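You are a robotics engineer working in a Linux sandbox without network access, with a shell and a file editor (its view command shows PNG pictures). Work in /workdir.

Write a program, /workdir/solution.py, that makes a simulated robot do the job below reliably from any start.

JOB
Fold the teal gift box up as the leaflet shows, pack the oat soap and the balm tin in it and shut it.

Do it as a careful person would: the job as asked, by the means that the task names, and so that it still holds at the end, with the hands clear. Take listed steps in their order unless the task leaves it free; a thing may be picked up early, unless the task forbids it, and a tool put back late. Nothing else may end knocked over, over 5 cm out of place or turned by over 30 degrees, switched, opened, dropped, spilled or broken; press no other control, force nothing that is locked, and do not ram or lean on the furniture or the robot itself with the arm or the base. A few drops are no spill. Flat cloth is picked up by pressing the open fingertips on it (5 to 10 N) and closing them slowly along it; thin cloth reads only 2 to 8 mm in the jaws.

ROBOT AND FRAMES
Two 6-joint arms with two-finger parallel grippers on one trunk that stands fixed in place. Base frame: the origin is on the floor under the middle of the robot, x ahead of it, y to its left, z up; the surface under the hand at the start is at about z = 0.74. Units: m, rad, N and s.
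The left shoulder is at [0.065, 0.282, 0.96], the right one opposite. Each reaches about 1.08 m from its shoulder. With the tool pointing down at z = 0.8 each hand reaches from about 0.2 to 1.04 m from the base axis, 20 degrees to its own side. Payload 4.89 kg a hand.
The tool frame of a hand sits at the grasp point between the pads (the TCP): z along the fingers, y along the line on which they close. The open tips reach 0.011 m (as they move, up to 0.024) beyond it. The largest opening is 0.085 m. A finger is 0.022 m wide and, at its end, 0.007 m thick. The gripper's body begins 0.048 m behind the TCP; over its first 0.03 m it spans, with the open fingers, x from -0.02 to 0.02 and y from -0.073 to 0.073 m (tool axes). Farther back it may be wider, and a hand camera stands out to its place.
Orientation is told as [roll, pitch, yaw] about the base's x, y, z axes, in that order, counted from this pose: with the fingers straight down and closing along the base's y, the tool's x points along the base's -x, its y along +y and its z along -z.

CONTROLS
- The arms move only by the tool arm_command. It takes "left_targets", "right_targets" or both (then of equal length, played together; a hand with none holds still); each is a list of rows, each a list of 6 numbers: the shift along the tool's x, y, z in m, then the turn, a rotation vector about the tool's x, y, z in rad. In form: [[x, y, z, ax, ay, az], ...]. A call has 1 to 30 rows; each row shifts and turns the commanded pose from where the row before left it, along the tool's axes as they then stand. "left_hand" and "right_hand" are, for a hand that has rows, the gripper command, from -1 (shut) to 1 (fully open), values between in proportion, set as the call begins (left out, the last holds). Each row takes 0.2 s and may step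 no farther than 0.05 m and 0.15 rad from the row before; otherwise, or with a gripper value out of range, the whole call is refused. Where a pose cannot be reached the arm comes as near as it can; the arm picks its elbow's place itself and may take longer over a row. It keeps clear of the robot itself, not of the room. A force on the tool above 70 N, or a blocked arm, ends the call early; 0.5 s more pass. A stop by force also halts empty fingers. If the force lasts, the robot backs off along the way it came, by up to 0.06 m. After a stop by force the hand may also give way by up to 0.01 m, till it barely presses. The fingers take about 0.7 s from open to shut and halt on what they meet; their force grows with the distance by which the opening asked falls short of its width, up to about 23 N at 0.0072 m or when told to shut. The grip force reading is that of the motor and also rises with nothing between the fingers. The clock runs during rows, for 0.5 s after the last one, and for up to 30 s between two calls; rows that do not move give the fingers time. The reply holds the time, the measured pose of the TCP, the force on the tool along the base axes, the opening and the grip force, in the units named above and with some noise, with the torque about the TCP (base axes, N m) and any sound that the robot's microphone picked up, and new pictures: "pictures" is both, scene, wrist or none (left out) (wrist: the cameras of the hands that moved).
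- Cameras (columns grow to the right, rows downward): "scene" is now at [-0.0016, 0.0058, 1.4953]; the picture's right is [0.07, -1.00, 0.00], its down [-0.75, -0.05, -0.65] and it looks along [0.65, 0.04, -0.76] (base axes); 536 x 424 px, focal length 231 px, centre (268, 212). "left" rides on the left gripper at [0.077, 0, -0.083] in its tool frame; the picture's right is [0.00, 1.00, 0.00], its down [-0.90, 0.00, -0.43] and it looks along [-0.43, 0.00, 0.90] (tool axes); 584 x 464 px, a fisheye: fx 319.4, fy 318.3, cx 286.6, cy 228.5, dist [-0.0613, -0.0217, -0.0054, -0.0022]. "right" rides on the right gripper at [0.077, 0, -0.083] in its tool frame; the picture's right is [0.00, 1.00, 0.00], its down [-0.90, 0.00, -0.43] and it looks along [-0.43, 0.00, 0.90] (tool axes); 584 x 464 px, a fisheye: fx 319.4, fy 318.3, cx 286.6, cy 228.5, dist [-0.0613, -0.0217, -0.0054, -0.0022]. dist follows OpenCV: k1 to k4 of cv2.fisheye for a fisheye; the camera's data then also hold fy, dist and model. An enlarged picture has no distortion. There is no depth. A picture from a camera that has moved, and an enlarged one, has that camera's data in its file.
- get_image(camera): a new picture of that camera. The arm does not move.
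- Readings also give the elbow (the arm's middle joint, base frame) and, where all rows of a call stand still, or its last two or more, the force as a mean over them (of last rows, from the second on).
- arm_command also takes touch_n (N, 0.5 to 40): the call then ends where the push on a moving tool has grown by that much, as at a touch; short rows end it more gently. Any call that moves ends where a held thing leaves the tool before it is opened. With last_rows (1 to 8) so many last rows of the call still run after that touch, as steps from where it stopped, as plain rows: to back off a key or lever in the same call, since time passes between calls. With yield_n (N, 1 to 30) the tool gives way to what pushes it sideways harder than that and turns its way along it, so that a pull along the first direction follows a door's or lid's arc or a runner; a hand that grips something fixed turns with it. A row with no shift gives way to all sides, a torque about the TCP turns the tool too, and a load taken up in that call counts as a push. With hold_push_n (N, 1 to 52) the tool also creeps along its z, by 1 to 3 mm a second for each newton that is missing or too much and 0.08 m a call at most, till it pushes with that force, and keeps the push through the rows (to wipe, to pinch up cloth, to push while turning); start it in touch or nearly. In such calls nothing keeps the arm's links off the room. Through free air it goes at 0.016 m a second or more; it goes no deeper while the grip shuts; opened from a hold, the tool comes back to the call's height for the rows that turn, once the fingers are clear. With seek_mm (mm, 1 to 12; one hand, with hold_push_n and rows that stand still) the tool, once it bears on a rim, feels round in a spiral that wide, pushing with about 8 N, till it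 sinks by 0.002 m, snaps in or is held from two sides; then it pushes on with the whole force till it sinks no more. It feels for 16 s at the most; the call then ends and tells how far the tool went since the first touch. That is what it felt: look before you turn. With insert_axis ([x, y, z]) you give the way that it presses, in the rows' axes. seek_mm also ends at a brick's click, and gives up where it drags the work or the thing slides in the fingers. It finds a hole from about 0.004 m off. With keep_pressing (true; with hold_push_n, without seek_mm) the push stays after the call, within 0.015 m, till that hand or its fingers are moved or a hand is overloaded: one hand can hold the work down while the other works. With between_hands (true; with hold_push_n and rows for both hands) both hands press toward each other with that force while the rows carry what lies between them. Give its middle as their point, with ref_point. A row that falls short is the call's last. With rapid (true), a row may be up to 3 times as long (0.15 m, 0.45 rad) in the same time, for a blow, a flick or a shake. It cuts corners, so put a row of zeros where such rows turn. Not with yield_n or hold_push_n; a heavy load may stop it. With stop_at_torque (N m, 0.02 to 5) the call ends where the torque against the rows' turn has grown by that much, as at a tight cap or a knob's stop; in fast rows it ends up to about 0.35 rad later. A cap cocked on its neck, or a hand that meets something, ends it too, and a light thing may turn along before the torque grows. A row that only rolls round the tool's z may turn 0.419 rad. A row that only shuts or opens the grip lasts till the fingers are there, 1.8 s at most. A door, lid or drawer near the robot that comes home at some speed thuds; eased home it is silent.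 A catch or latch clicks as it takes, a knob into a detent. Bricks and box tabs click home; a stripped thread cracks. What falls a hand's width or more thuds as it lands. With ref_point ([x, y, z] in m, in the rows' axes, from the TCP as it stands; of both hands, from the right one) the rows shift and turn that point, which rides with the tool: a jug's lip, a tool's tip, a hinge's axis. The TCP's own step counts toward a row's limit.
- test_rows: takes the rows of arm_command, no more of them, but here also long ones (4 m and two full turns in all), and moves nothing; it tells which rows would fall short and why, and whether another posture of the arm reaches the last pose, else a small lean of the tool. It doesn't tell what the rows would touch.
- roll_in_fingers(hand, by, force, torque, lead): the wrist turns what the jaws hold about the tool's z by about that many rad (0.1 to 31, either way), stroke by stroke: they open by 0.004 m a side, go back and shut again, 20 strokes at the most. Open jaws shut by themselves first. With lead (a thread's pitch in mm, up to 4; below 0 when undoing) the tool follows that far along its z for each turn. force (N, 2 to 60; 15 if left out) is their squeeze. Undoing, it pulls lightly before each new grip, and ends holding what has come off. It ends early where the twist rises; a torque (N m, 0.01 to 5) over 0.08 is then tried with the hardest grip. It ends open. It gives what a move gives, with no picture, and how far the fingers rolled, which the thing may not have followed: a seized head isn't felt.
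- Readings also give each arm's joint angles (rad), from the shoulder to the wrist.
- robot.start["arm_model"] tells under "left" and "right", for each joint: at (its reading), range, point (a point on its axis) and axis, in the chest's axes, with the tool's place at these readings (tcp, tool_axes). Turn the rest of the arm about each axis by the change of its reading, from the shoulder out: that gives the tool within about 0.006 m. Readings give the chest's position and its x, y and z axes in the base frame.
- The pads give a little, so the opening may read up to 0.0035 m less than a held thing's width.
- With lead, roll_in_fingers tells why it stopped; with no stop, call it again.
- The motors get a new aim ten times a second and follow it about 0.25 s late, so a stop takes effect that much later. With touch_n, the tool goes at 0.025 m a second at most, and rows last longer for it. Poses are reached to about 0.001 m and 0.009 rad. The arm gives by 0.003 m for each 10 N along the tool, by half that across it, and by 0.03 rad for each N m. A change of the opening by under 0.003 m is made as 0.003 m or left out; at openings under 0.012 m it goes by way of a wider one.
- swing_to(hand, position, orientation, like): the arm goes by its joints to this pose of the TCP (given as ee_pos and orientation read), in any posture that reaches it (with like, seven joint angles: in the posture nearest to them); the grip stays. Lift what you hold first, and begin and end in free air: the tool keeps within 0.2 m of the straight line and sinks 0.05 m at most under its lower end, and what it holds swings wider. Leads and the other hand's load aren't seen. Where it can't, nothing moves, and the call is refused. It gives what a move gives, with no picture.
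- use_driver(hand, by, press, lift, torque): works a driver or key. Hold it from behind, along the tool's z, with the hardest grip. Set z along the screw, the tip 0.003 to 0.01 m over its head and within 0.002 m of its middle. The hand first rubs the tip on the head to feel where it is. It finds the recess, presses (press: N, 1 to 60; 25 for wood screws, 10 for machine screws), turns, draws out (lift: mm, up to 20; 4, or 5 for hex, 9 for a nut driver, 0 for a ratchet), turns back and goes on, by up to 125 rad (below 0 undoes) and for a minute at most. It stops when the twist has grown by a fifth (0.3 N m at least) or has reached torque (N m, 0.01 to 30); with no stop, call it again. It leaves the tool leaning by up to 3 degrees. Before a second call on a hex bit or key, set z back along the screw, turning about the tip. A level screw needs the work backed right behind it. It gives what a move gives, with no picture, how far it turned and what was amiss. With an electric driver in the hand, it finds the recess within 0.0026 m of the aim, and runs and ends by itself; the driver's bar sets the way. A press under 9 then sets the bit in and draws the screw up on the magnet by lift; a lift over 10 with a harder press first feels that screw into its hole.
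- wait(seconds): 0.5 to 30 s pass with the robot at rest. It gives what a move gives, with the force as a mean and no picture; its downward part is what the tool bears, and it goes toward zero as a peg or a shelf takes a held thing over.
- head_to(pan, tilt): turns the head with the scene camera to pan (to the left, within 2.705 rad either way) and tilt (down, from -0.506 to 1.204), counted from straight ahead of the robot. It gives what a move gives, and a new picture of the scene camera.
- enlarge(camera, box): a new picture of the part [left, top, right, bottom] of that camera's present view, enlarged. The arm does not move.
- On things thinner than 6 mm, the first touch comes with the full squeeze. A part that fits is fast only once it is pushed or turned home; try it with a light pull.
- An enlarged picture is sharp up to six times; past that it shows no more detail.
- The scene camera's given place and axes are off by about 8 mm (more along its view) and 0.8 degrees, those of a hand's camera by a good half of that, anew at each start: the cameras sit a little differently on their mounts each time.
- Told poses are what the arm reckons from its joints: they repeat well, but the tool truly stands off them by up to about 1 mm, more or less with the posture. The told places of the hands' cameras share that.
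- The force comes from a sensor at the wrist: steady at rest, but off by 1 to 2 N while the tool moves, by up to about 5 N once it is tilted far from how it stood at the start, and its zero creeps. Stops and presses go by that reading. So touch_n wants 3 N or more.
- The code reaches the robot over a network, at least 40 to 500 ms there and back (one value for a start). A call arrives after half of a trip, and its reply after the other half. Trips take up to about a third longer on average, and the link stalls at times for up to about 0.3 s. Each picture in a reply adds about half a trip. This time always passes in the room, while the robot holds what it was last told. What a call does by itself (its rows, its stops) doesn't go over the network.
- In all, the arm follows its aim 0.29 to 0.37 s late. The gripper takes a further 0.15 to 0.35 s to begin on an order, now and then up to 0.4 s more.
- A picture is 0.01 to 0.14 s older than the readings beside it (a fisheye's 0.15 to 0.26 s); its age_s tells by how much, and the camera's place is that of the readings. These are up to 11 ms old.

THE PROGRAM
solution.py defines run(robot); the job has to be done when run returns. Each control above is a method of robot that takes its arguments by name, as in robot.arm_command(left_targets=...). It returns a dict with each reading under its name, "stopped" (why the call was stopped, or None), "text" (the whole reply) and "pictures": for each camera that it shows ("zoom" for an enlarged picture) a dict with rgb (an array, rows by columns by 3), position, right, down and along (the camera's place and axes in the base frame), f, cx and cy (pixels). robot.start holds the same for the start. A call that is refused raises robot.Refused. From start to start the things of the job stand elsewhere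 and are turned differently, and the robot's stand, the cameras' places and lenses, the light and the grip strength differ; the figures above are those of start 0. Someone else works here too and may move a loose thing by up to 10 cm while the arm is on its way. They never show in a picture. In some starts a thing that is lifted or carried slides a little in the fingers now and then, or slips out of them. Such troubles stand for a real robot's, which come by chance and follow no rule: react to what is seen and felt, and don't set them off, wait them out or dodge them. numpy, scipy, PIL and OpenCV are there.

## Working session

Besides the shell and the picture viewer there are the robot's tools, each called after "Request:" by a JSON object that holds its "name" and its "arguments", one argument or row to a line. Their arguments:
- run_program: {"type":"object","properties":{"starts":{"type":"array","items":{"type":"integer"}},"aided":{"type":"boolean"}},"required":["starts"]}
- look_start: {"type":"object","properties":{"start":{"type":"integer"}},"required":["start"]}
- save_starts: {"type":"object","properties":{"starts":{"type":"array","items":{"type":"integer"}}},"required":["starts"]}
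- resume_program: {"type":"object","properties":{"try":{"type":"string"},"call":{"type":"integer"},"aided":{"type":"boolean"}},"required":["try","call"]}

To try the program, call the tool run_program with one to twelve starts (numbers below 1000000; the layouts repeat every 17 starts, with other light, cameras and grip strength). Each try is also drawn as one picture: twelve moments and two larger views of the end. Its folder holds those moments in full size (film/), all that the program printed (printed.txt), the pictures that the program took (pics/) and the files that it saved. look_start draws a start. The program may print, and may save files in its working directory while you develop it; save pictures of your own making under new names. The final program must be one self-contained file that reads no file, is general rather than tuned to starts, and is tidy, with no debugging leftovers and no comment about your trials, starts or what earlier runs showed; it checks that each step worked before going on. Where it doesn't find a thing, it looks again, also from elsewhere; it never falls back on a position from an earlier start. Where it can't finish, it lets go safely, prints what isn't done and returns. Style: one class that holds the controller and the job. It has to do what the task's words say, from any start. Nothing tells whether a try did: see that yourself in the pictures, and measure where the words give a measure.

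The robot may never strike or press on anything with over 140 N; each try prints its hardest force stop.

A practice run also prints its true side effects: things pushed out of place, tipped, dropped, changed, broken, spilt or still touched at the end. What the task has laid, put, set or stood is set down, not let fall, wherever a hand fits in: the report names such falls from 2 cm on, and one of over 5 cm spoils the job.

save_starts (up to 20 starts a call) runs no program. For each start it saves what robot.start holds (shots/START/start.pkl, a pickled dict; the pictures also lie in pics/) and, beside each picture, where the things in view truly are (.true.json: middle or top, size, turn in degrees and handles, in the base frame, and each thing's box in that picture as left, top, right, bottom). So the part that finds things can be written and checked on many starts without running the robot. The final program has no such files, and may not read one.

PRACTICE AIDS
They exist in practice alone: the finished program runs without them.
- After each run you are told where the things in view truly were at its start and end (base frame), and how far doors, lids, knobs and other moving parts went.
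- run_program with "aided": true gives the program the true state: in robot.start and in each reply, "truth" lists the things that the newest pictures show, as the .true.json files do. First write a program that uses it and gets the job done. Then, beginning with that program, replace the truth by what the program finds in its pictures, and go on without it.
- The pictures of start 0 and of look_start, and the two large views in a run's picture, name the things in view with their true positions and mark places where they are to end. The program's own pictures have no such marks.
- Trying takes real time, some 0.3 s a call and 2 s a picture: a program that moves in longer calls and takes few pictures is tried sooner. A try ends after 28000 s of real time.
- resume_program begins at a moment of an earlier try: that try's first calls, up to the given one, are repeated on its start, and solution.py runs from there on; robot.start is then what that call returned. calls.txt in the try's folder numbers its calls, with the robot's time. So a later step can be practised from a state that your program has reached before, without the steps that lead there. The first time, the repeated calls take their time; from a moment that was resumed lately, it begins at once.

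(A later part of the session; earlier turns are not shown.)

```bash
cd /workdir/dev; sed -n 800,1140p main.py; cat wrap.py mk.py
```

```text
        self.move(RIGHT, pushing((65, -102, -18), 40), *arc, step=20)
        self.wait(12)
        self.move(RIGHT, *arc[-2:2:-1], step=25)
        self.park(RIGHT, shifted(arc[3], y=-20, z=60), shifted(arc[3], x=120, y=-20, z=100))
        self.lift_off(LEFT)
        self.folds['front wall'] = 85

    @staticmethod
    def behind_wall(angle, x=100, radius=143):
        """The shut fingers push the back wall at this angle, by the lid's wing unless told otherwise."""
        c, s = cos_sin(angle)
        axes = tool(0, np.interp(angle, (128, 157), (20, 12)), np.interp(angle, (45, 110, 128), (0, 35, 55)))
        return touching(on_wall(x, 54, Y, radius, angle), axes, vec(0, s, -c))

    def reach_behind_wing(self, side, pose):
        self.move(side, shifted(pose, 110, -40, 60), shifted(pose, 80, 12), shifted(pose, y=12), width=0)

    def fold_back_wall(self):
        """Swings the back wall over by the lid's wing, then slides down to the wall itself and presses it far over."""
        self.press_down(LEFT, at_tip((185, 0, CARD + 2), tool(0, 10, 0), 80), 9, 80)
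        over = [self.behind_wall(angle) for angle in np.linspace(self.folds['back wall'] - 12, 128, 9)]
        press = [self.behind_wall(128, 60, 105)] + [self.behind_wall(angle, 20, 50) for angle in (128, 142, 157)]
        back = [press[2], self.behind_wall(135, 60, 105)] + [self.behind_wall(angle) for angle in (130, 115, 100, 88, 76)]
        self.reach_behind_wing(RIGHT, over[0])
        self.move(RIGHT, *over, *press, step=18)
        self.wait(11)
        self.move(RIGHT, *back, step=18)
        self.park(RIGHT, shifted(back[-1], 90, 10))
        self.lift_off(LEFT)
        self.folds['back wall'] = 86

    @staticmethod
    def sweep(crease_x, radius, crease_y, level, wall, final):
        """Poses that swing an ear or a wing inward about its upright crease, well past square.

        `wall` is 1 at the back and -1 at the front; `crease_y` and `level` are functions of the angle.
        """
        poses = []
        for angle in (-25, 0, 20, 40, 60, 80, 100, 116, 132, final):
            c, s = cos_sin(angle)
            bearing = np.interp(angle, (0, 90, 145), (40, -30, -75))
            lean = np.interp(angle, (30, 90, 145), (46, 34, 26))
            axes = tool(bearing, lean, bearing) if wall > 0 else tool(-20, 8, 0)
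            normal = vec(s, wall * c, 0)
            point = vec(crease_x + radius * c, wall * (crease_y(angle) - radius * s), level(angle))
            poses.append(touching(point + normal * CARD / 2, axes, normal, level(angle)))
        return poses

    def swing_in(self, side, poses, *approach):
        self.move(side, *(shifted(poses[0], *offset) for offset in approach), width=0)
        self.move(side, *poses, step=20)
        self.wait(10)
        self.move(side, *poses[-2:3:-1], drawn_back(poses[4], 70))

    def fold_ears(self, side):
        back, front = (f'{HAND[side]} {wall} ear' for wall in ('back', 'front'))
        self.pinch_front_wall(-side)
        if self.folds[back] < EAR_FOLDED:
            poses = self.sweep(90, 38, lambda _: 55, lambda angle: np.interp(angle, (0, 100, 146), (9, 11, 8)), 1, 146)
            self.swing_in(side, poses, (90, 0, 90), (45, 0, 20))
            self.folds[back] = 85
        if self.folds[front] < EAR_FOLDED:
            self.swing_in(side, self.sweep(90, 38, lambda _: 56.5, lambda _: 33, -1, 146), (70, 0, 90), (0, 0, 60))
            self.folds[front] = 85
        self.park(side)
        self.free_front_wall(-side)

    def nudge_back_wall(self, side):
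        """Pushes the back wall a little past upright, so that it comes to rest square."""
        arc = [self.behind_wall(angle) for angle in (74, 84, 94, 104)]
        self.reach_behind_wing(side, arc[0])
        self.move(side, *arc, step=12)
        self.move(side, *arc[-2::-1], step=8)
        self.move(side, shifted(arc[0], 110, 10))

    def roll_side(self, side):
        """Raises a side wall over the ears, rolls its inner wall down and presses the tabs into their slots."""
        def axes(lean):
            return tool(-90, lean, 0)

        def inner_finger(point, lean, width=0):
            """The back of the finger that is nearer to the box is at the point."""
            return at_pad(point + axes(lean)[:, 1] * np.sign(axes(lean)[0, 1]) * 7, axes(lean), width, -X)

        def raising(angle, radius, lean, width=0):
            return inner_finger(on_wall(93.3, -3, X, radius, angle), lean, width)

        def outer_finger(level, lean, width=50, x=95.3):
            return at_pad((x, -3, level), axes(lean), width, X)

        def astride(lean, width, level=9):
            return at_pad((95.3, -3, level + 38), axes(lean), width, X, depth=38)

        hand = HAND[side]
        self.clicks = 0
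        self.pinch_front_wall(-side)
        if not any(self.folds[f'{other} outer wall'] > 70 for other in HAND.values()):
            self.nudge_back_wall(side)
        rolling = [outer_finger(*stage) for stage in ((56, 46), (54, 38), (51, 30), (48, 20), (43, 12), (38, 5), (32, 2))]
        if self.folds[f'{hand} outer wall'] > 70:
            self.move(side, outer_finger(110, 2), width=50)
            self.move(side, rolling[-1], step=15)
        elif self.folds[f'{hand} outer wall'] > 20:
            self.move(side, outer_finger(110, 55, x=230), outer_finger(35, 55, x=200), width=50)
            self.move(side, outer_finger(32, 55, x=150), outer_finger(42, 52, x=125), outer_finger(48, 48, x=108),
                      outer_finger(50, 44), *rolling[2:], step=15)
        else:
            self.move(side, inner_finger(vec(250, -3, 110), 40), inner_finger(vec(250, -3, 12), 40), width=0)
            (point, grip), tilt, pivot = self.on_front_wall(), turn(Y, 6), X * 93
            self.move(-side, (pivot + tilt @ (point - pivot) + 3 * Z, tilt @ grip), step=4)
            self.move(side, inner_finger(vec(210, -3, 12), 40), step=15)
            self.move(-side, self.on_front_wall(), self.on_front_wall(-6), step=3)
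            self.move(side, *(raising(*stage) for stage in ((15, 116, 40), (30, 114, 42), (45, 113, 46), (60, 112, 50))), step=25)
            self.move(side, *[raising(60, 112, 50, 50)] * 3, raising(75, 110, 50, 50), raising(90, 110, 50, 50), width=50, step=15)
            over = [inner_finger(on_wall(91.8, -3, X, 45, angle) + 63 * Z, 50, 50) for angle in (105, 120)]
            self.move(side, *over, *rolling, step=15)
        self.move(side, *[astride(0, 44, 30)] * 2, astride(-4, 42, 22), astride(-8, 42, 10), width=42, step=8)
        self.move(side, astride(-8, 36), astride(-8, 32), astride(-8, 30), width=30)
        self.move(side, astride(-8, 24), astride(-8, 15), astride(-8, 15), astride(-4, 12), astride(0, 10),
                  astride(0, 10, 5), astride(0, 10, 3), width=0)
        self.grip(side, 30)
        above = at_tip((90, -3, 82), axes(0))
        self.move(side, shifted(self.here(side), z=80))
        self.move(side, *[above] * 3, width=0)
        self.move(side, shifted(above, z=-20), step=4)
        self.park(side, above, shifted(above, x=100, z=60))
        self.free_front_wall(-side)
        self.folds.update({f'{hand} outer wall': 90, f'{hand} wall top': 82, f'{hand} inner wall': 97})

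    # Packing and shutting

    def packed_place(self, item):
        """Where the item lies in the box, in the box frame, or None."""
        if self.spot(item, self.box_view(), self.box[:2], 80):
            place = relative(self.box, self.items[item])
            if abs(place[0]) < 80 and abs(place[1]) < 50:
                return place
        return None

    def pack(self, item):
        """Sets an item down in the box: the first toward its hand's side, the second in the room left."""
        def holding(x, y, level, lean=0):
            width = ITEM_WIDTH[item]
            return at_tip((x, y, level + width / 2 * abs(cos_sin(lean)[1])), turn(Y, lean) @ tool(-90, 15, -90), width)

        side, pose = self.take(item)
        x, lean, final_x, final_lean = (18, 0, 42, -18) if item == SOAP else (25, -6, 27, -6)
        half = 1 if item == SOAP else -side * np.sign(relative(self.box, self.items[SOAP])[0])
        self.move(side, shifted(pose, z=9), frame=self.table, step=20)
        self.move(side, holding(210, -30, 16))
        self.check_still()
        self.move(side, holding(170, -30, 84), holding(half * x, -10, 84), holding(half * x, 6, 55, half * lean),
                  holding(half * x, 6, 24, half * lean), step=30)
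        self.move(side, holding(half * x, 6, 9.5, half * lean), touch_n=4)
        self.move(side, *[self.here(side)] * 3, width=ITEM_WIDTH[item] + 6)
        self.carrying = None
        self.move(side, holding(half * x, 6, 9.5, half * lean), step=5)
        pushed = holding(half * (final_x + 2), 6, 9.5, half * final_lean)
        self.move(side, pushed, step=6, spin=4.5)
        self.move(side, drawn_back(shifted(pushed, x=half), 40), holding(half * x, -22, 110), step=25)
        self.park(side, holding(200, -50, 130))

    def fold_wing(self, side):
        self.pinch_front_wall(-side, x=25, height=28)
        poses = self.sweep(82, 41, lambda angle: np.interp(angle, (-25, 0, 20, 90, 150), (54, 53, 48, 53, 57)),
                           lambda _: 104, 1, 152)
        self.swing_in(side, poses, (90, -60, 50), (70, 0, 20))
        self.park(side)
        self.free_front_wall(-side)
        self.folds[f'{HAND[side]} wing'] = 88

    def crease_flap(self):
        """Pinches the tuck flap and bends it forward, while the other hand holds a side wall down."""
        def pinch(lid, flap):
            axes = turn(X, lid + flap) @ tool(0)
            return at_tip(flap_crease(0, lid) - axes[:, 2] * 12, axes, CARD)

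        self.press_down(LEFT, at_pad((91, -36, 66.5), tool(-90, 38, 0), 30, -X), 4, 30)
        upright = pinch(1, max(self.folds['flap'] - 1, 0))
        self.move(RIGHT, shifted(upright, 150, -30, 80), drawn_back(upright, 70), width=40)
        self.move(RIGHT, upright, step=20)
        self.grip(RIGHT, 0)
        if not 1 < self.opening(RIGHT) < 6:
            raise Trouble('the flap is not between the fingers')
        self.move(RIGHT, *(pinch(1 - 6 * share, 81 * share) for share in np.linspace(.1, 1, 10) if 81 * share > self.folds['flap']))
        self.wait(8)
        self.move(RIGHT, *(pinch(0, flap) for flap in (72, 64, 56, 50)))
        self.grip(RIGHT, 30)
        clear = drawn_back(pinch(0, 50), 65)
        self.park(RIGHT, clear, shifted(clear, x=160))
        self.lift_off(LEFT)
        self.folds['flap'] = 46

    def shut_lid(self):
        """Takes lid and flap in the open jaws, steers the flap in behind the front wall and presses the lid home."""
        x, width = -25, 44

        def axes(lean):
            return turn(X, lean) @ tool(0)

        def on_flap(flap, radius):
            point = flap_crease(x, 0) + turn(X, flap) @ vec(0, CARD / 2, radius)
            return at_pad(point + turn(X, -5) @ Y * 7 * (flap < 85), axes(-5), width, -Y)

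        def over_corner(lid, flap, lean):
            top, across = turn(X, lid) @ Y, turn(X, lean) @ Y
            _, face, along = turn(X, lid + flap).T
            radius = (CARD / 2 - top @ (CARD / 2 * face + width * across)) / (top @ along)
            return at_pad(flap_crease(x, lid) + CARD / 2 * face + radius * along, axes(lean), width, -Y)

        def on_lid(lid, lean):
            point = flap_crease(x, lid) + turn(X, lid) @ vec(0, CARD / 2, -40)
            return at_pad(point - turn(X, lean) @ Y * 7 * (lid - lean > 90), axes(lean), width, Y)

        backstop = touching((45, 55.5, 38), tool(-80, 58, 22), Y)
        behind = shifted(backstop, y=25)
        self.move(LEFT, shifted(behind, 130, -20, 70), shifted(behind, 90, 0, 20), width=0)
        self.check_still()
        self.move(LEFT, behind)
        self.move(LEFT, backstop, step=8)
        poses = [on_flap(*stage) for stage in ((45, 47), (70, 42), (85, 41))]
        poses += [over_corner(*stage) for stage in (
            (0, 100, -5), (10, 104, -5), (20, 107, -3), (30, 110, 2), (40, 114, 10), (50, 118, 19), (58, 118, 27), (65, 118, 34))]
        poses += [on_lid(*stage) for stage in ((66, 20), (68, 8), (71, -3), (76, -10))]
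        self.move(RIGHT, shifted(poses[0], 170, -20, 50), shifted(poses[0], 0, -10, 45), shifted(poses[0], z=15), width=width)
        self.move(RIGHT, *poses, step=12)
        self.move(RIGHT, on_lid(83, -10), on_lid(90, -10), shifted(on_lid(90, -10), z=-3), step=6)
        self.move(LEFT, behind)
        self.park(LEFT, drawn_back(behind, 120))
        self.lift_off(RIGHT)
        self.wait(5)
        self.folds.update({'lid': 90, 'flap': 90})

    # The job

    def recover(self, trouble):
        print(f'Trying again: {trouble}')
        self.withdraw()

    def attempt(self, what, act, done, *creases):
        """Repeats a step till the pictures show that it is done; the named creases are measured afresh."""
        for _ in range(4):
            try:
                act()
            except Trouble as trouble:
                self.recover(trouble)
            self.survey(*creases)
            if done():
                return
        raise Unfinished(f'{what} failed')

    def fold(self, act, least):
        """Repeats a step till each of the creases stands at its least angle."""
        self.attempt('folding the ' + ' and '.join(least), act,
                     lambda: all(self.folds[crease] >= angle for crease, angle in least.items()), *least)

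    def get_ready(self):
        self.look_round()
        for item in ITEM_WIDTH:
            self.set_aside(item)
        self.survey()
        side = RIGHT if relative(self.table, self.box)[2] < 0 else LEFT
        self.bring(vec(-side * BALANCE[1], 105, -side * 90), gap=25)
        self.attempt('calibrating the cameras', self.calibrate, lambda: self.camera_error['scene'].any())

    def raise_walls(self):
        side = RIGHT if relative(self.table, self.box)[2] < 0 else LEFT

        def lift_back_wall():
            self.bring(vec(-side * BALANCE[1], 55, -side * 90), -side)
            self.lift_back_wall(side)

        def fold_front_wall():
            self.bring(vec(0, WORK_DEPTH, 0), -side)
            self.fold_front_wall()

        self.fold(lift_back_wall, {'back wall': 25})
        self.fold(fold_front_wall, {'front wall': 78})
        self.fold(self.fold_back_wall, {'back wall': 78})

    def fold_all_ears(self):
        for side, hand in HAND.items():
            self.fold(lambda: self.fold_ears(side), {f'{hand} back ear': EAR_FOLDED, f'{hand} front ear': EAR_FOLDED})

    def roll_sides(self):
        for side in (LEFT, RIGHT):
            creases = [f'{HAND[side]} {name}' for name in ('outer wall', 'wall top', 'inner wall')]
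            self.attempt(f'locking the {HAND[side]} wall', lambda: self.roll_side(side),
                         lambda: self.clicks and self.folds[creases[0]] > 80, *creases)

    def pack_items(self):
        for item in ITEM_WIDTH:
            self.attempt(f'packing the {item}', lambda: self.pack(item), lambda: self.packed_place(item) is not None)

    def shut_box(self):
        for side, hand in HAND.items():
            self.fold(lambda: self.fold_wing(side), {f'{hand} wing': 76})
        self.fold(self.crease_flap, {'flap': 30})
        self.fold(self.shut_lid, {'lid': 85})

    def run(self):
        steps = [('finding the things', self.get_ready), ('the front and back walls', self.raise_walls),
                 ('the ears', self.fold_all_ears), ('the side walls', self.roll_sides),
                 ('packing', self.pack_items), ('shutting the lid', self.shut_box)]
        try:
            while steps:
                steps[0][1]()
                steps.pop(0)
            print('The box is folded, packed and shut.')
        except (Trouble, Unfinished, self.robot.Refused) as why:
            print(f'Stopped, as {why}. Not done: ' + ', '.join(name for name, _ in steps) + '.')
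            try:
                self.withdraw()
            except (Trouble, self.robot.Refused) as trouble:
                print(f'The hands are not clear: {trouble}')


def run(robot):
    GiftBoxJob(robot).run()


# ---------------- dev wrapper
import json, sys, time
def _f(v, n=0): return '(' + ','.join(f'{x:.{n}f}' for x in v) + ')'
def _short(n):
    m = {'front wall': 'FW', 'back wall': 'BW', 'flap': 'TF', 'lid': 'lid', 'base': 'base'}
    if n in m: return m[n]
    a = n.split(); return a[0][0].upper() + ('LW' if a[1] == 'wing' else (a[1][0] + a[2][0]).upper())
class Dev(GiftBoxJob):
    TRUST = False; FILM = (); FULL = False
    def __init__(s, robot):
        s.n = 0; s.truth = {}; s.seen = set(); s.out = open('log.txt', 'w'); s.data = open('data.jsonl', 'w'); s.said = set()
        super().__init__(robot); s.note(robot.start)
    def log(s, *a): print(f'[{s.n} {s.reading["clock"]:.0f}s]', *a, file=s.out, flush=True)
    def note(s, r):
        if r.get('truth'):
            s.seen = {t['name'] for t in r['truth']}; s.truth.update({t['name']: t for t in r['truth']})
        for k, v in r.items():
            if not k.startswith(('left', 'right', 'chest', 'head', 'truth', 'text', 'pictures', 'clock', 'stopped', 'arm_model', 'hardest', 'stops so')) and 'times;' not in k:
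                s.log('!', k, str(v)[:100])
    def call(s, control, **k):
        s.n += 1; r = super().call(control, **k); s.note(r); return r
    def go(s, side, poses, **k):
        fr = sys._getframe(1)
        while fr.f_code.co_name in ('move', 'park', 'grip', 'go'): fr = fr.f_back
        try: return super().go(side, poses, **k)
        finally:
            p, R = s.measured(side); fm = s.box if s.box is not None else s.table; B = turn(Z, fm[2])
            s.log(f'{fr.f_code.co_name}:{fr.f_lineno}', HAND[side][0].upper(), _f(B.T @ (p - vec(*fm[:2], s.height))), 'err', _f(B.T @ (p - poses[-1][0]), 1), 'F', _f(B.T @ vec(*s.reading[HAND[side] + '_contact_force'])), f'w{s.opening(side):.1f}', str(s.reading['stopped'] or '')[:90])
            if fr.f_code.co_name in s.FILM:
                s.box_view(); s.log('   film', s.true_text())
    def true_state(s):
        b = s.truth.get('teal gift box')
        if not b: return None
        place = vec(b['centre'][0] * 1000, b['centre'][1] * 1000, b['yaw'])
        for k in ('inner wall', 'outer wall'):
            l, r = (f'teal gift box {h} {k}' for h in ('left', 'right'))
            if l in s.seen and r in s.seen and (k == 'outer wall' or abs(s.truth[l]['now']) + abs(s.truth[r]['now']) < 2):
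                v = vec(*s.truth[r]['pivot']) - s.truth[l]['pivot']; place[2] = np.degrees(np.arctan2(v[1], v[0])); break
        folds = {}
        for n in PANELS:
            t = 'teal gift box ' + n.replace('wing', 'lid wing').replace('flap', 'tuck flap')
            if t in s.seen: folds[n] = s.truth[t]['now']
        return place, folds
    def true_text(s):
        t = s.true_state()
        return '' if not t else _f(relative(s.box, t[0]), 1) + f" t{s.truth['teal gift box']['tilt']} " + ' '.join(f'{_short(n)}={a:.0f}' for n, a in t[1].items() if abs(a) > 2.5)
    def state(s):
        return dict(n=s.n, box=s.box.tolist(), folds=s.folds, table=s.table.tolist(), height=s.height, err={k: v.tolist() for k, v in s.camera_error.items()},
                    items={k: v.tolist() for k, v in s.items.items()}, aim={k: [v[0].tolist(), v[1].tolist()] for k, v in s.aim.items()}, parked=list(s.parked),
                    scene={k: np.array(v).tolist() for k, v in s.scene.items() if k != 'rgb'})
    def restore(s, d):
        s.n = d['n']; s.box = vec(*d['box']); s.folds = d['folds']; s.table = vec(*d['table']); s.height = d['height']; s.camera_error = {k: vec(*v) for k, v in d['err'].items()}
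        s.items = {k: vec(*v) for k, v in d['items'].items()}; s.aim = {int(k): (vec(*v[0]), np.array(v[1])) for k, v in d['aim'].items()}; s.parked = set(d['parked'])
        s.scene = dict(d['scene'], rgb=np.zeros((424, 536, 3)))
    def survey(s, *creases):
        before = s.state(); t0 = time.process_time()
        try: super().survey(*creases)
        except Unfinished:
            s.log('SURVEY FAILED')
            if not (s.TRUST and s.true_state()): raise
        finally:
            t = s.true_state()
            text = ' '.join(f'{_short(n)}={a:.0f}' + (f'/{t[1][n]:.0f}' if t and n in t[1] else '') for n, a in s.folds.items() if a or t and abs(t[1].get(n, 0)) > 4)
            s.log('SURVEY', _f(relative(s.table, s.box), 1), _f(relative(t[0], s.box), 1) if t else '', text, f'agree {s.last_agreement:.0f} cpu {time.process_time() - t0:.1f}')
            if s.TRUST and t and s.camera_error['scene'].any():
                d = relative(t[0], s.box)
                if np.hypot(*d[:2]) > 3 or abs(d[2]) > 1.2: s.box = t[0]
                s.folds.update({n: (a if abs(a) > 6 else 0.0) for n, a in t[1].items() if abs(a - s.folds[n]) > 4})
            print(json.dumps(dict(kind='survey', before=before, creases=creases, after=s.state(), true=t and [t[0].tolist(), t[1]])), file=s.data, flush=True)
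    last_agreement = 0
    def agreement(s, shot, reach=3):
        a = super().agreement(shot, reach)
        if reach == 3: s.last_agreement = a
        return a
    def best_match(s, *a):
        r = super().best_match(*a); s.score = r[0]; return r
    def spot(s, item, shot, centre, reach):
        ok = super().spot(item, shot, centre, reach); t = s.truth.get(item) if item in s.seen else None
        tp = t and vec(t['centre'][0] * 1000, t['centre'][1] * 1000, t['yaw'])
        s.log('SPOT', item, shot['camera'], f'{s.score:.2f}', _f(s.items[item]) if ok else '-', 'err ' + _f((s.items[item] - tp)[:2], 1) + f' {wrap(s.items[item][2] - tp[2], 180):.0f}' if ok and t else '')
        print(json.dumps(dict(kind='spot', n=s.n, item=item, camera=shot['camera'], centre=list(centre), reach=reach, height=s.height, err=s.camera_error[shot['camera']].tolist(), true=t and tp.tolist())), file=s.data, flush=True)
        return ok
    def feel_table(s):
        super().feel_table(); s.log('TABLE', _f(s.table, 1), f'{s.height:.1f}')
    def calibrate(s):
        try: super().calibrate()
        finally: s.log('CALIB', *(k + _f(v, 1) for k, v in s.camera_error.items()), s.true_text())
    def recover(s, trouble):
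        s.log('TROUBLE', trouble); super().recover(trouble)
"""mk.py 'code' [run call]: main + wrapper + a run() whose body is the code (j = job); 'final' copies main.py"""
import sys,glob,json
main=open('/workdir/dev/main.py').read()
if sys.argv[1]=='final': open('/workdir/solution.py','w').write(main); sys.exit()
pre=''
if len(sys.argv)>2:
    run=glob.glob(f'/workdir/runs/{sys.argv[2]}*')[0]
    S=[d['after'] for d in map(json.loads,open(run+'/data.jsonl')) if d['kind']=='survey']
    st=[d for d in S if d['n']==int(sys.argv[3])][-1]
    pre=f"    robot.start.setdefault('pictures', {{}}).setdefault('scene', None)\n    for k in ('left_ee_pos', 'right_ee_pos', 'left_orientation', 'right_orientation'): robot.start.setdefault(k, [0, 0, 0])\n    robot.start.setdefault('clock', 0)\n    j = Dev(robot); j.restore({st!r})\n"
else: pre='    j = Dev(robot)\n'
open('/workdir/solution.py','w').write(main+open('/workdir/dev/wrap.py').read()+'\n\ndef run(robot):\n'+pre+''.join('    '+l+'\n' for l in sys.argv[1].split('\n')))
```

```bash
cd /workdir; tail -70 runs/044_start5/log.txt | cut -c1-150; tail -32 solution.py; cat dev/lay.py | head -40; ls shots | head -50
```

```text
[4 5s] ! taken 
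[5 9s] run:1222 R (-0,34,63) err (-0.3,-0.9,-0.3) F (-0,-0,-0) w0.0 
[6 10s] run:1222 R (-0,34,31) err (-0.5,-0.6,-0.9) F (0,0,0) w0.0 
[7 11s] run:1222 R (-0,34,26) err (-0.4,-0.7,2.9) F (1,-1,6) w0.0 
[8 13s] run:1223 R (79,35,27) err (-0.7,-0.1,3.1) F (-2,-0,5) w0.0 
[9 14s] run:1223 R (80,34,63) err (-0.0,-0.8,-0.2) F (-0,0,-1) w0.0 
[10 14s] ! taken 
[11 14s] ! taken 
[12 16s] run:1222 R (-1,34,66) err (-0.5,-0.9,0.3) F (0,0,-0) w0.0 
[13 17s] run:1222 R (-1,34,32) err (-0.6,-0.5,-0.3) F (-0,0,0) w0.0 
[14 18s] run:1222 R (-0,34,26) err (-0.4,-0.6,1.0) F (0,-0,3) w0.0 
[15 20s] run:1223 R (-80,35,27) err (-0.0,-0.4,1.2) F (1,-0,2) w0.0 
[16 21s] run:1223 R (-80,34,65) err (-0.3,-0.8,-0.6) F (-0,-0,0) w0.0 
[17 21s] ! taken 
[18 21s] ! taken 
[19 23s] run:1222 R (-0,35,59) err (-0.2,-0.3,-0.2) F (-0,-0,-0) w0.0 
[20 24s] run:1222 R (-0,34,31) err (-0.1,-0.6,-0.7) F (0,0,0) w0.0 
[21 26s] run:1222 R (-0,35,26) err (-0.3,-0.4,7.2) F (3,-4,16) w0.0 
[22 28s] run:1223 R (77,36,26) err (-3.1,0.5,7.3) F (-7,0,12) w0.0 
[23 29s] run:1223 R (80,35,58) err (-0.3,0.2,-1.0) F (-1,-0,0) w0.0 
[24 29s] ! taken 
[25 29s] ! taken 
[26 31s] run:1222 R (-1,34,63) err (-0.8,-0.6,-0.8) F (0,0,-0) w0.0 
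[27 32s] run:1222 R (-1,34,31) err (-0.7,-0.6,-0.7) F (-0,0,-0) w0.0 
[28 33s] run:1222 R (-1,34,26) err (-0.6,-0.6,3.0) F (1,-2,7) w0.0 
[29 35s] run:1223 R (-79,36,26) err (0.5,0.6,3.0) F (3,1,7) w0.0 
[30 36s] run:1223 R (-80,34,63) err (-0.4,-0.6,-0.4) F (-0,-0,-0) w0.0 
[31 36s] ! taken 
[32 36s] ! taken 
[33 38s] run:1222 R (-0,35,63) err (-0.2,-0.4,-0.6) F (-0,-0,0) w0.0 
[34 39s] run:1222 R (-0,34,32) err (-0.3,-0.5,-0.2) F (-0,-0,0) w0.0 
[35 40s] run:1222 R (-0,34,27) err (-0.4,-0.5,3.1) F (1,-2,7) w0.0 
[36 45s] run:1223 R (78,35,27) err (-1.8,0.1,3.3) F (-3,-0,5) w0.0 
[37 46s] run:1223 R (80,35,63) err (-0.3,-0.3,-0.2) F (-0,0,-0) w0.0 
[38 46s] ! taken 
[39 46s] ! taken 
[40 48s] run:1222 R (-0,34,49) err (-0.3,-0.6,0.2) F (0,0,0) w85.3 
[41 50s] run:1222 R (-1,35,19) err (-0.6,-0.1,-0.1) F (-0,-1,0) w85.3 
[42 51s] run:1222 R (-1,35,13) err (-0.6,0.2,4.4) F (1,-3,10) w85.7 
[43 53s] run:1223 R (-79,35,13) err (1.0,0.4,4.2) F (3,-0,10) w86.0 
[44 54s] run:1223 R (-80,34,48) err (-0.1,-0.8,-0.3) F (0,0,0) w85.3 
[45 54s] ! taken 
[46 54s] ! taken 
[47 56s] run:1222 R (-0,35,62) err (-0.3,-0.2,-0.1) F (-0,-0,-0) w40.5 
[48 57s] run:1222 R (-0,35,30) err (-0.2,-0.2,-0.3) F (-0,0,0) w40.5 
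[49 59s] run:1222 R (-1,35,25) err (-0.5,0.1,3.1) F (1,-2,7) w40.5 
[50 62s] run:1223 R (79,35,25) err (-0.6,-0.2,3.3) F (-2,-2,8) w39.4 
[51 63s] run:1223 R (80,34,61) err (-0.1,-0.6,-0.5) F (-0,-1,-0) w39.1 
[52 63s] ! taken 
[53 63s] ! taken 
[54 65s] run:1222 R (-1,29,66) err (-0.8,-0.1,0.1) F (1,0,1) w0.0 
[55 66s] run:1222 R (-0,28,31) err (-0.3,-0.4,-0.1) F (0,0,1) w0.0 
[56 67s] run:1222 R (-0,29,28) err (-0.1,-0.0,3.0) F (1,-2,6) w0.0 
[57 69s] run:1223 R (-80,29,28) err (-0.1,-0.3,3.0) F (3,-1,8) w0.0 
[58 70s] run:1223 R (-80,28,65) err (-0.1,-0.7,-0.1) F (0,0,0) w0.0 
[59 70s] ! taken 
[60 70s] ! taken 
[61 72s] run:1222 R (6,35,64) err (0.0,0.0,-0.0) F (-0,-1,1) w0.0 
[62 74s] run:1222 R (6,35,31) err (-0.3,-0.1,-0.3) F (-0,-0,2) w0.0 
[63 75s] run:1222 R (6,35,26) err (-0.1,-0.2,2.0) F (0,-2,6) w0.0 
[64 77s] run:1223 R (86,35,27) err (-0.6,0.0,2.3) F (-2,-0,6) w0.0 
[65 78s] run:1223 R (87,35,64) err (0.5,0.0,-0.0) F (0,-0,1) w0.0 
[66 78s] ! taken 
[67 78s] ! taken 
[68 80s] run:1222 R (-0,34,52) err (-0.2,-0.6,0.4) F (-0,-0,1) w84.7 
[69 81s] run:1222 R (-0,35,19) err (-0.1,-0.2,0.1) F (-0,-0,1) w84.7 
[70 82s] run:1222 R (0,34,14) err (0.1,-0.5,1.8) F (0,-1,4) w85.3 
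[71 84s] run:1223 R (-79,35,13) err (0.6,-0.2,1.4) F (2,-1,6) w86.0 
[72 85s] run:1223 R (-80,34,52) err (0.0,-0.7,-0.2) F (-0,-0,1) w84.7 
[73 85s] ! taken 
        if reach == 3: s.last_agreement = a
        return a
    def best_match(s, *a):
        r = super().best_match(*a); s.score = r[0]; return r
    def spot(s, item, shot, centre, reach):
        ok = super().spot(item, shot, centre, reach); t = s.truth.get(item) if item in s.seen else None
        tp = t and vec(t['centre'][0] * 1000, t['centre'][1] * 1000, t['yaw'])
        s.log('SPOT', item, shot['camera'], f'{s.score:.2f}', _f(s.items[item]) if ok else '-', 'err ' + _f((s.items[item] - tp)[:2], 1) + f' {wrap(s.items[item][2] - tp[2], 180):.0f}' if ok and t else '')
        print(json.dumps(dict(kind='spot', n=s.n, item=item, camera=shot['camera'], centre=list(centre), reach=reach, height=s.height, err=s.camera_error[shot['camera']].tolist(), true=t and tp.tolist())), file=s.data, flush=True)
        return ok
    def feel_table(s):
        super().feel_table(); s.log('TABLE', _f(s.table, 1), f'{s.height:.1f}')
    def calibrate(s):
        try: super().calibrate()
        finally: s.log('CALIB', *(k + _f(v, 1) for k, v in s.camera_error.items()), s.true_text())
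    def recover(s, trouble):
        s.log('TROUBLE', trouble); super().recover(trouble)


def run(robot):
    j = Dev(robot)
    j.scene = j.call('head_to', pan=0, tilt=.87)['pictures']['scene']
    j.table = vec(540, 0, -90)
    for side in HAND: j.park(side)
    way = 1
    for tag, axes, w, depth, step in (('shut 3.5/14', tool(-90), 0, 3.5, 14), ('shut 1.5/14', tool(-90), 0, 1.5, 14), ('shut 8/14', tool(-90), 0, 8, 14), ('shut 3.5/40', tool(-90), 0, 3.5, 40), ('shut 3.5/4', tool(-90), 0, 3.5, 4),
            ('open85 5/14', tool(-90), 85, 5, 14), ('open40 3.5/14', tool(-90), 40, 3.5, 14), ('leanY', tool(-90, 15, -90), 0, 3.5 - 2.8, 14), ('leanX', tool(-90, 15, 0), 0, 3.5 - 1.8, 14), ('open85 2/14', tool(-90), 85, 2, 14)):
        j.call('get_image', camera='scene'); j.box = j.true_state()[0]
        pose = at_tip((0, 35, 3 - depth), axes, w)
        j.move(1, shifted(pose, z=40), width=w); j.move(1, shifted(pose, z=depth + 5)); j.move(1, pose, step=4); F = j.reading['right_contact_force']
        j.move(1, shifted(pose, x=80 * way), step=step); G = j.reading['right_contact_force']; j.move(1, shifted(pose, x=80 * way, z=40)); j.call('get_image', camera='scene')
        print(tag, _f(F), _f(G), j.true_text()); way = -way
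from geo import *
from vis import *
import json
ims=[]
for n in range(17):
    c=load(f'/workdir/shots/{n}/pics/000_scene.png'); T=json.load(open(f'/workdir/shots/{n}/pics/000_scene.true.json')); T=T if isinstance(T,list) else T['things']; T={t['name']:t for t in T}
    im=ortho(c,(0,0),-90,-850,850,350,1300,4.0,0)
    px=lambda x,y:(int((850-y)/4),int((1300-x)/4))
    for y in range(-800,801,200): cv2.line(im,px(350,y),px(380,y),(255,0,0))
    for x in range(400,1300,200): cv2.line(im,px(x,850),px(x,820),(255,0,0))
    s=f'{n}'
    for k in ('teal gift box','oat soap','balm tin','leaflet'):
        if k in T: x,y=np.array(T[k]['centre'][:2])*1000; cv2.circle(im,px(x,y),4,(255,0,255),1); s+=f" {k.split()[-1]}({x:.0f},{y:.0f},{T[k]['yaw']:.0f})"
    print(s,[k for k in T if not k.startswith(('teal','oat','balm','leaf'))],T.get('leaflet',{}).get('size')); cv2.putText(im,str(n),(4,14),0,.5,(255,0,0)); ims.append(im)
grid(ims,3)
0
1
10
11
12
13
14
15
16
2
3
4
5
6
7
8
9
```

```bash
cd /workdir/dev; python3 lay.py | cut -c1-130; cat dry.py; cat ed.py
```

```text
0 box(635,48,-76) soap(715,309,82) tin(594,-226,32) [] None
1 box(781,-38,97) soap(730,273,-83) tin(654,-319,116) [] None
2 box(751,-61,-58) soap(823,315,169) tin(784,-420,-17) [] None
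3 box(607,72,-122) soap(835,294,167) tin(736,-237,42) [] None
4 box(794,13,46) soap(821,349,-71) tin(705,-275,-135) [] None
5 box(708,60,-96) soap(799,409,-53) tin(663,-238,-10) [] None
6 box(664,-5,67) soap(601,225,-53) tin(717,-369,-147) [] None
7 box(747,-127,-58) soap(791,344,28) tin(735,-386,-60) [] None
8 box(763,70,-48) soap(810,407,-165) tin(721,-202,-149) [] None
9 box(731,87,-157) soap(713,389,-112) tin(628,-284,-92) [] None
10 box(676,-154,-40) soap(782,267,169) tin(587,-351,59) [] None
11 box(728,119,-74) soap(607,388,-78) tin(770,-168,-34) [] None
12 box(684,-56,-74) soap(820,281,-22) tin(919,-249,-51) [] None
13 box(625,-59,-86) soap(769,230,-104) tin(658,-347,-82) [] None
14 box(719,5,74) soap(678,362,166) tin(610,-336,110) [] None
15 box(686,82,-103) soap(843,288,-70) tin(653,-281,107) [] None
16 box(628,-134,-57) soap(576,99,-44) tin(637,-394,87) [] None
import sys, inspect, pickle, numpy as np
import geo, main as M
from scipy.spatial import cKDTree
from scipy.spatial.transform import Rotation as Rot
def short(n):
    m={'front wall':'FW','back wall':'BW','flap':'TF','lid':'lid','base':'base'}
    if n in m: return m[n]
    a=n.split(); return a[0][0].upper()+('LW' if a[1]=='wing' else (a[1][0]+a[2][0]).upper())
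class Fake:
    class Refused(Exception): pass
    def __init__(s,n):
        s.start=pickle.load(open(f'/workdir/shots/{n}/start.pkl','rb')); s.r=dict(s.start); s.log=[]; s.t=0
        s.pose={h:(np.array(s.r[h+'_ee_pos'])*1000,M.DOWN.copy()) for h in('left','right')}; s.w={'left':85,'right':85}
    def wait(s,seconds): s.t+=seconds; return s.r
    def arm_command(s,**k):
        h='left' if 'left_targets' in k else 'right'; p,R=s.pose[h]; rows=[]
        if h+'_hand' in k: assert abs(k[h+'_hand'])<=1; s.w[h]=(k[h+'_hand']+1)*42.5
        for r in k[h+'_targets']:
            assert np.linalg.norm(r[:3])<.05 and np.linalg.norm(r[3:])<.15
            p=p+R@np.array(r[:3])*1000; R=R@Rot.from_rotvec(r[3:]).as_matrix(); rows.append((p,R))
        s.pose[h]=p,R; s.t+=.2*len(rows)+.9; o='left' if h=='right' else 'right'
        fr=[f for f in inspect.stack() if f.filename.endswith('main.py') and f.function not in('call','go','move','park','grip')][0]
        s.log.append(dict(h=h,rows=rows,w=s.w[h],other=s.pose[o],ow=s.w[o],at=f'{fr.function}:{fr.lineno}',box=s.job.box.copy(),folds=dict(s.job.folds),step=s.job.nstep))
        s.r=dict(s.r,stopped=None); s.r[h+'_ee_pos']=p/1000; s.r[h+'_orientation']=Rot.from_matrix(R@M.DOWN).as_euler('xyz'); s.r[h+'_grip_width']=max(s.w[h],3)/1000
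        return s.r
class Dry(M.GiftBoxJob):
    nstep=0
    def look_round(s):
        for side in M.HAND: s.park(side)
    def survey(s,*a): s.nstep+=1; s.post[s.nstep-1]=dict(s.folds); s.clicks=2
    def check_still(s): pass
    def hand_view(s,side): pass
    def box_view(s): pass
    def holds(s,*a): return True
    def calibrate(s):
        try: super().calibrate()
        except TypeError: s.camera_error['scene']+=1
    def spot(s,item,shot,centre,reach): s.items[item]=np.r_[centre,s.yaws[item]]; return True
    def packed_place(s,item): s.items[item]=M.within(s.box,M.vec(-40,0,0)); return 1
def dry(n,edge,only=None,lim=6):
    import json
    t={x['name']:x for x in json.load(open(f'/workdir/shots/{n}/pics/000_scene.true.json'))['things']}; pl=lambda k:np.r_[np.array(t[k]['centre'][:2])*1000,t[k]['yaw']]
    r=Fake(n); j=r.job=Dry(r); j.post={}; j.table=M.vec(edge,0,-90); j.box=pl('teal gift box'); j.items={k:pl(k) for k in M.ITEM_WIDTH}; j.yaws={k:pl(k)[2] for k in M.ITEM_WIDTH}
    j.run(); print('calls',len(r.log),'time',round(r.t))
    q={h:np.array(r.start[h+'_joint angles']) for h in('left','right')}
    for L in r.log:
        h=L['h']; o='left' if h=='right' else 'right'; out={}
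        chk=only is None or L['at'].split(':')[0] in only or only=='ik'
        def note(k,v):
            out[k]=min(out.get(k,99),v)
        oa=cKDTree(np.vstack([*geo.armpts(o,q[o]).values(),*geo.hand_parts(L['other'],L['ow']).values()])[::3]) if chk else None
        for i,(p,R) in enumerate(L['rows']):
            q[h],e=geo.ik(h,p,R,q[h])
            if not chk: continue
            if e>1: note('UNREACH',-e)
            if abs(np.sin(q[h][5]))<.15: note('sing',abs(np.sin(q[h][5]))*100)
            if i%2 and i<len(L['rows'])-1: continue
            A=geo.armpts(h,q[h]); d=oa.query(np.vstack([*A.values(),*geo.hand_parts((p,R),L['w']).values()])[::5],distance_upper_bound=30)[0].min()
            if d<22: note('other',d)
            for k,P in A.items():
                P=P[P[:,0]>edge]
                if len(P) and P[:,2].min()<765: note(k+':table',P[:,2].min()-740)
            if only=='ik' or L['at'].startswith('slide_box'): continue
            B=M.turn(M.Z,L['box'][2]); loc=(B.T@(p-np.r_[L['box'][:2],740]),B.T@R)
            if np.abs(loc[0][:2]).max()>330: continue
            res=[]
            for F in (L['folds'],j.post.get(L['step'],L['folds'])):
                res.append({t.split('=')[0][2:]:float(t.split('=')[1]) for t in geo.near({'r':(loc,L['w'])},{short(k):v for k,v in F.items()},lim).split()})
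            for k in set(res[0])|set(res[1]):
                tag='' if k in res[0] and k in res[1] else '<' if k in res[0] else '>'
                if not k.startswith(('pad','back')): note(k.replace('+','').replace('-','')+tag,min(x.get(k,99) for x in res))
                elif only and only!='ik': note('f:'+k.split(':')[1]+tag,min(x.get(k,99) for x in res))
        if out: print(L['at'],h[0].upper(),' '.join(f'{k}={v:.0f}' for k,v in sorted(out.items())))
if __name__=='__main__': dry(int(sys.argv[1]),int(sys.argv[2]),None if len(sys.argv)<4 else 'ik' if sys.argv[3]=='ik' else sys.argv[3:])
def edit(*pairs, path='/workdir/dev/main.py'):
    s=open(path).read()
    for a,b in zip(pairs[::2],pairs[1::2]):
        assert s.count(a)==1,(s.count(a),a[:80])
        s=s.replace(a,b)
    open(path,'w').write(s)
def method(name,text,path='/workdir/dev/main.py'):
    import re
    s=open(path).read()
    m=re.search(r'(    @staticmethod\n)?    def '+name+r'\(.*?\n(?=\n    (def |@|# )|\n\ndef )',s,re.S); assert m,name
    s=s[:m.start()]+(text.strip('\n')+'\n' if text else '')+s[m.end()+(0 if text else 1):]
    open(path,'w').write(s)
```

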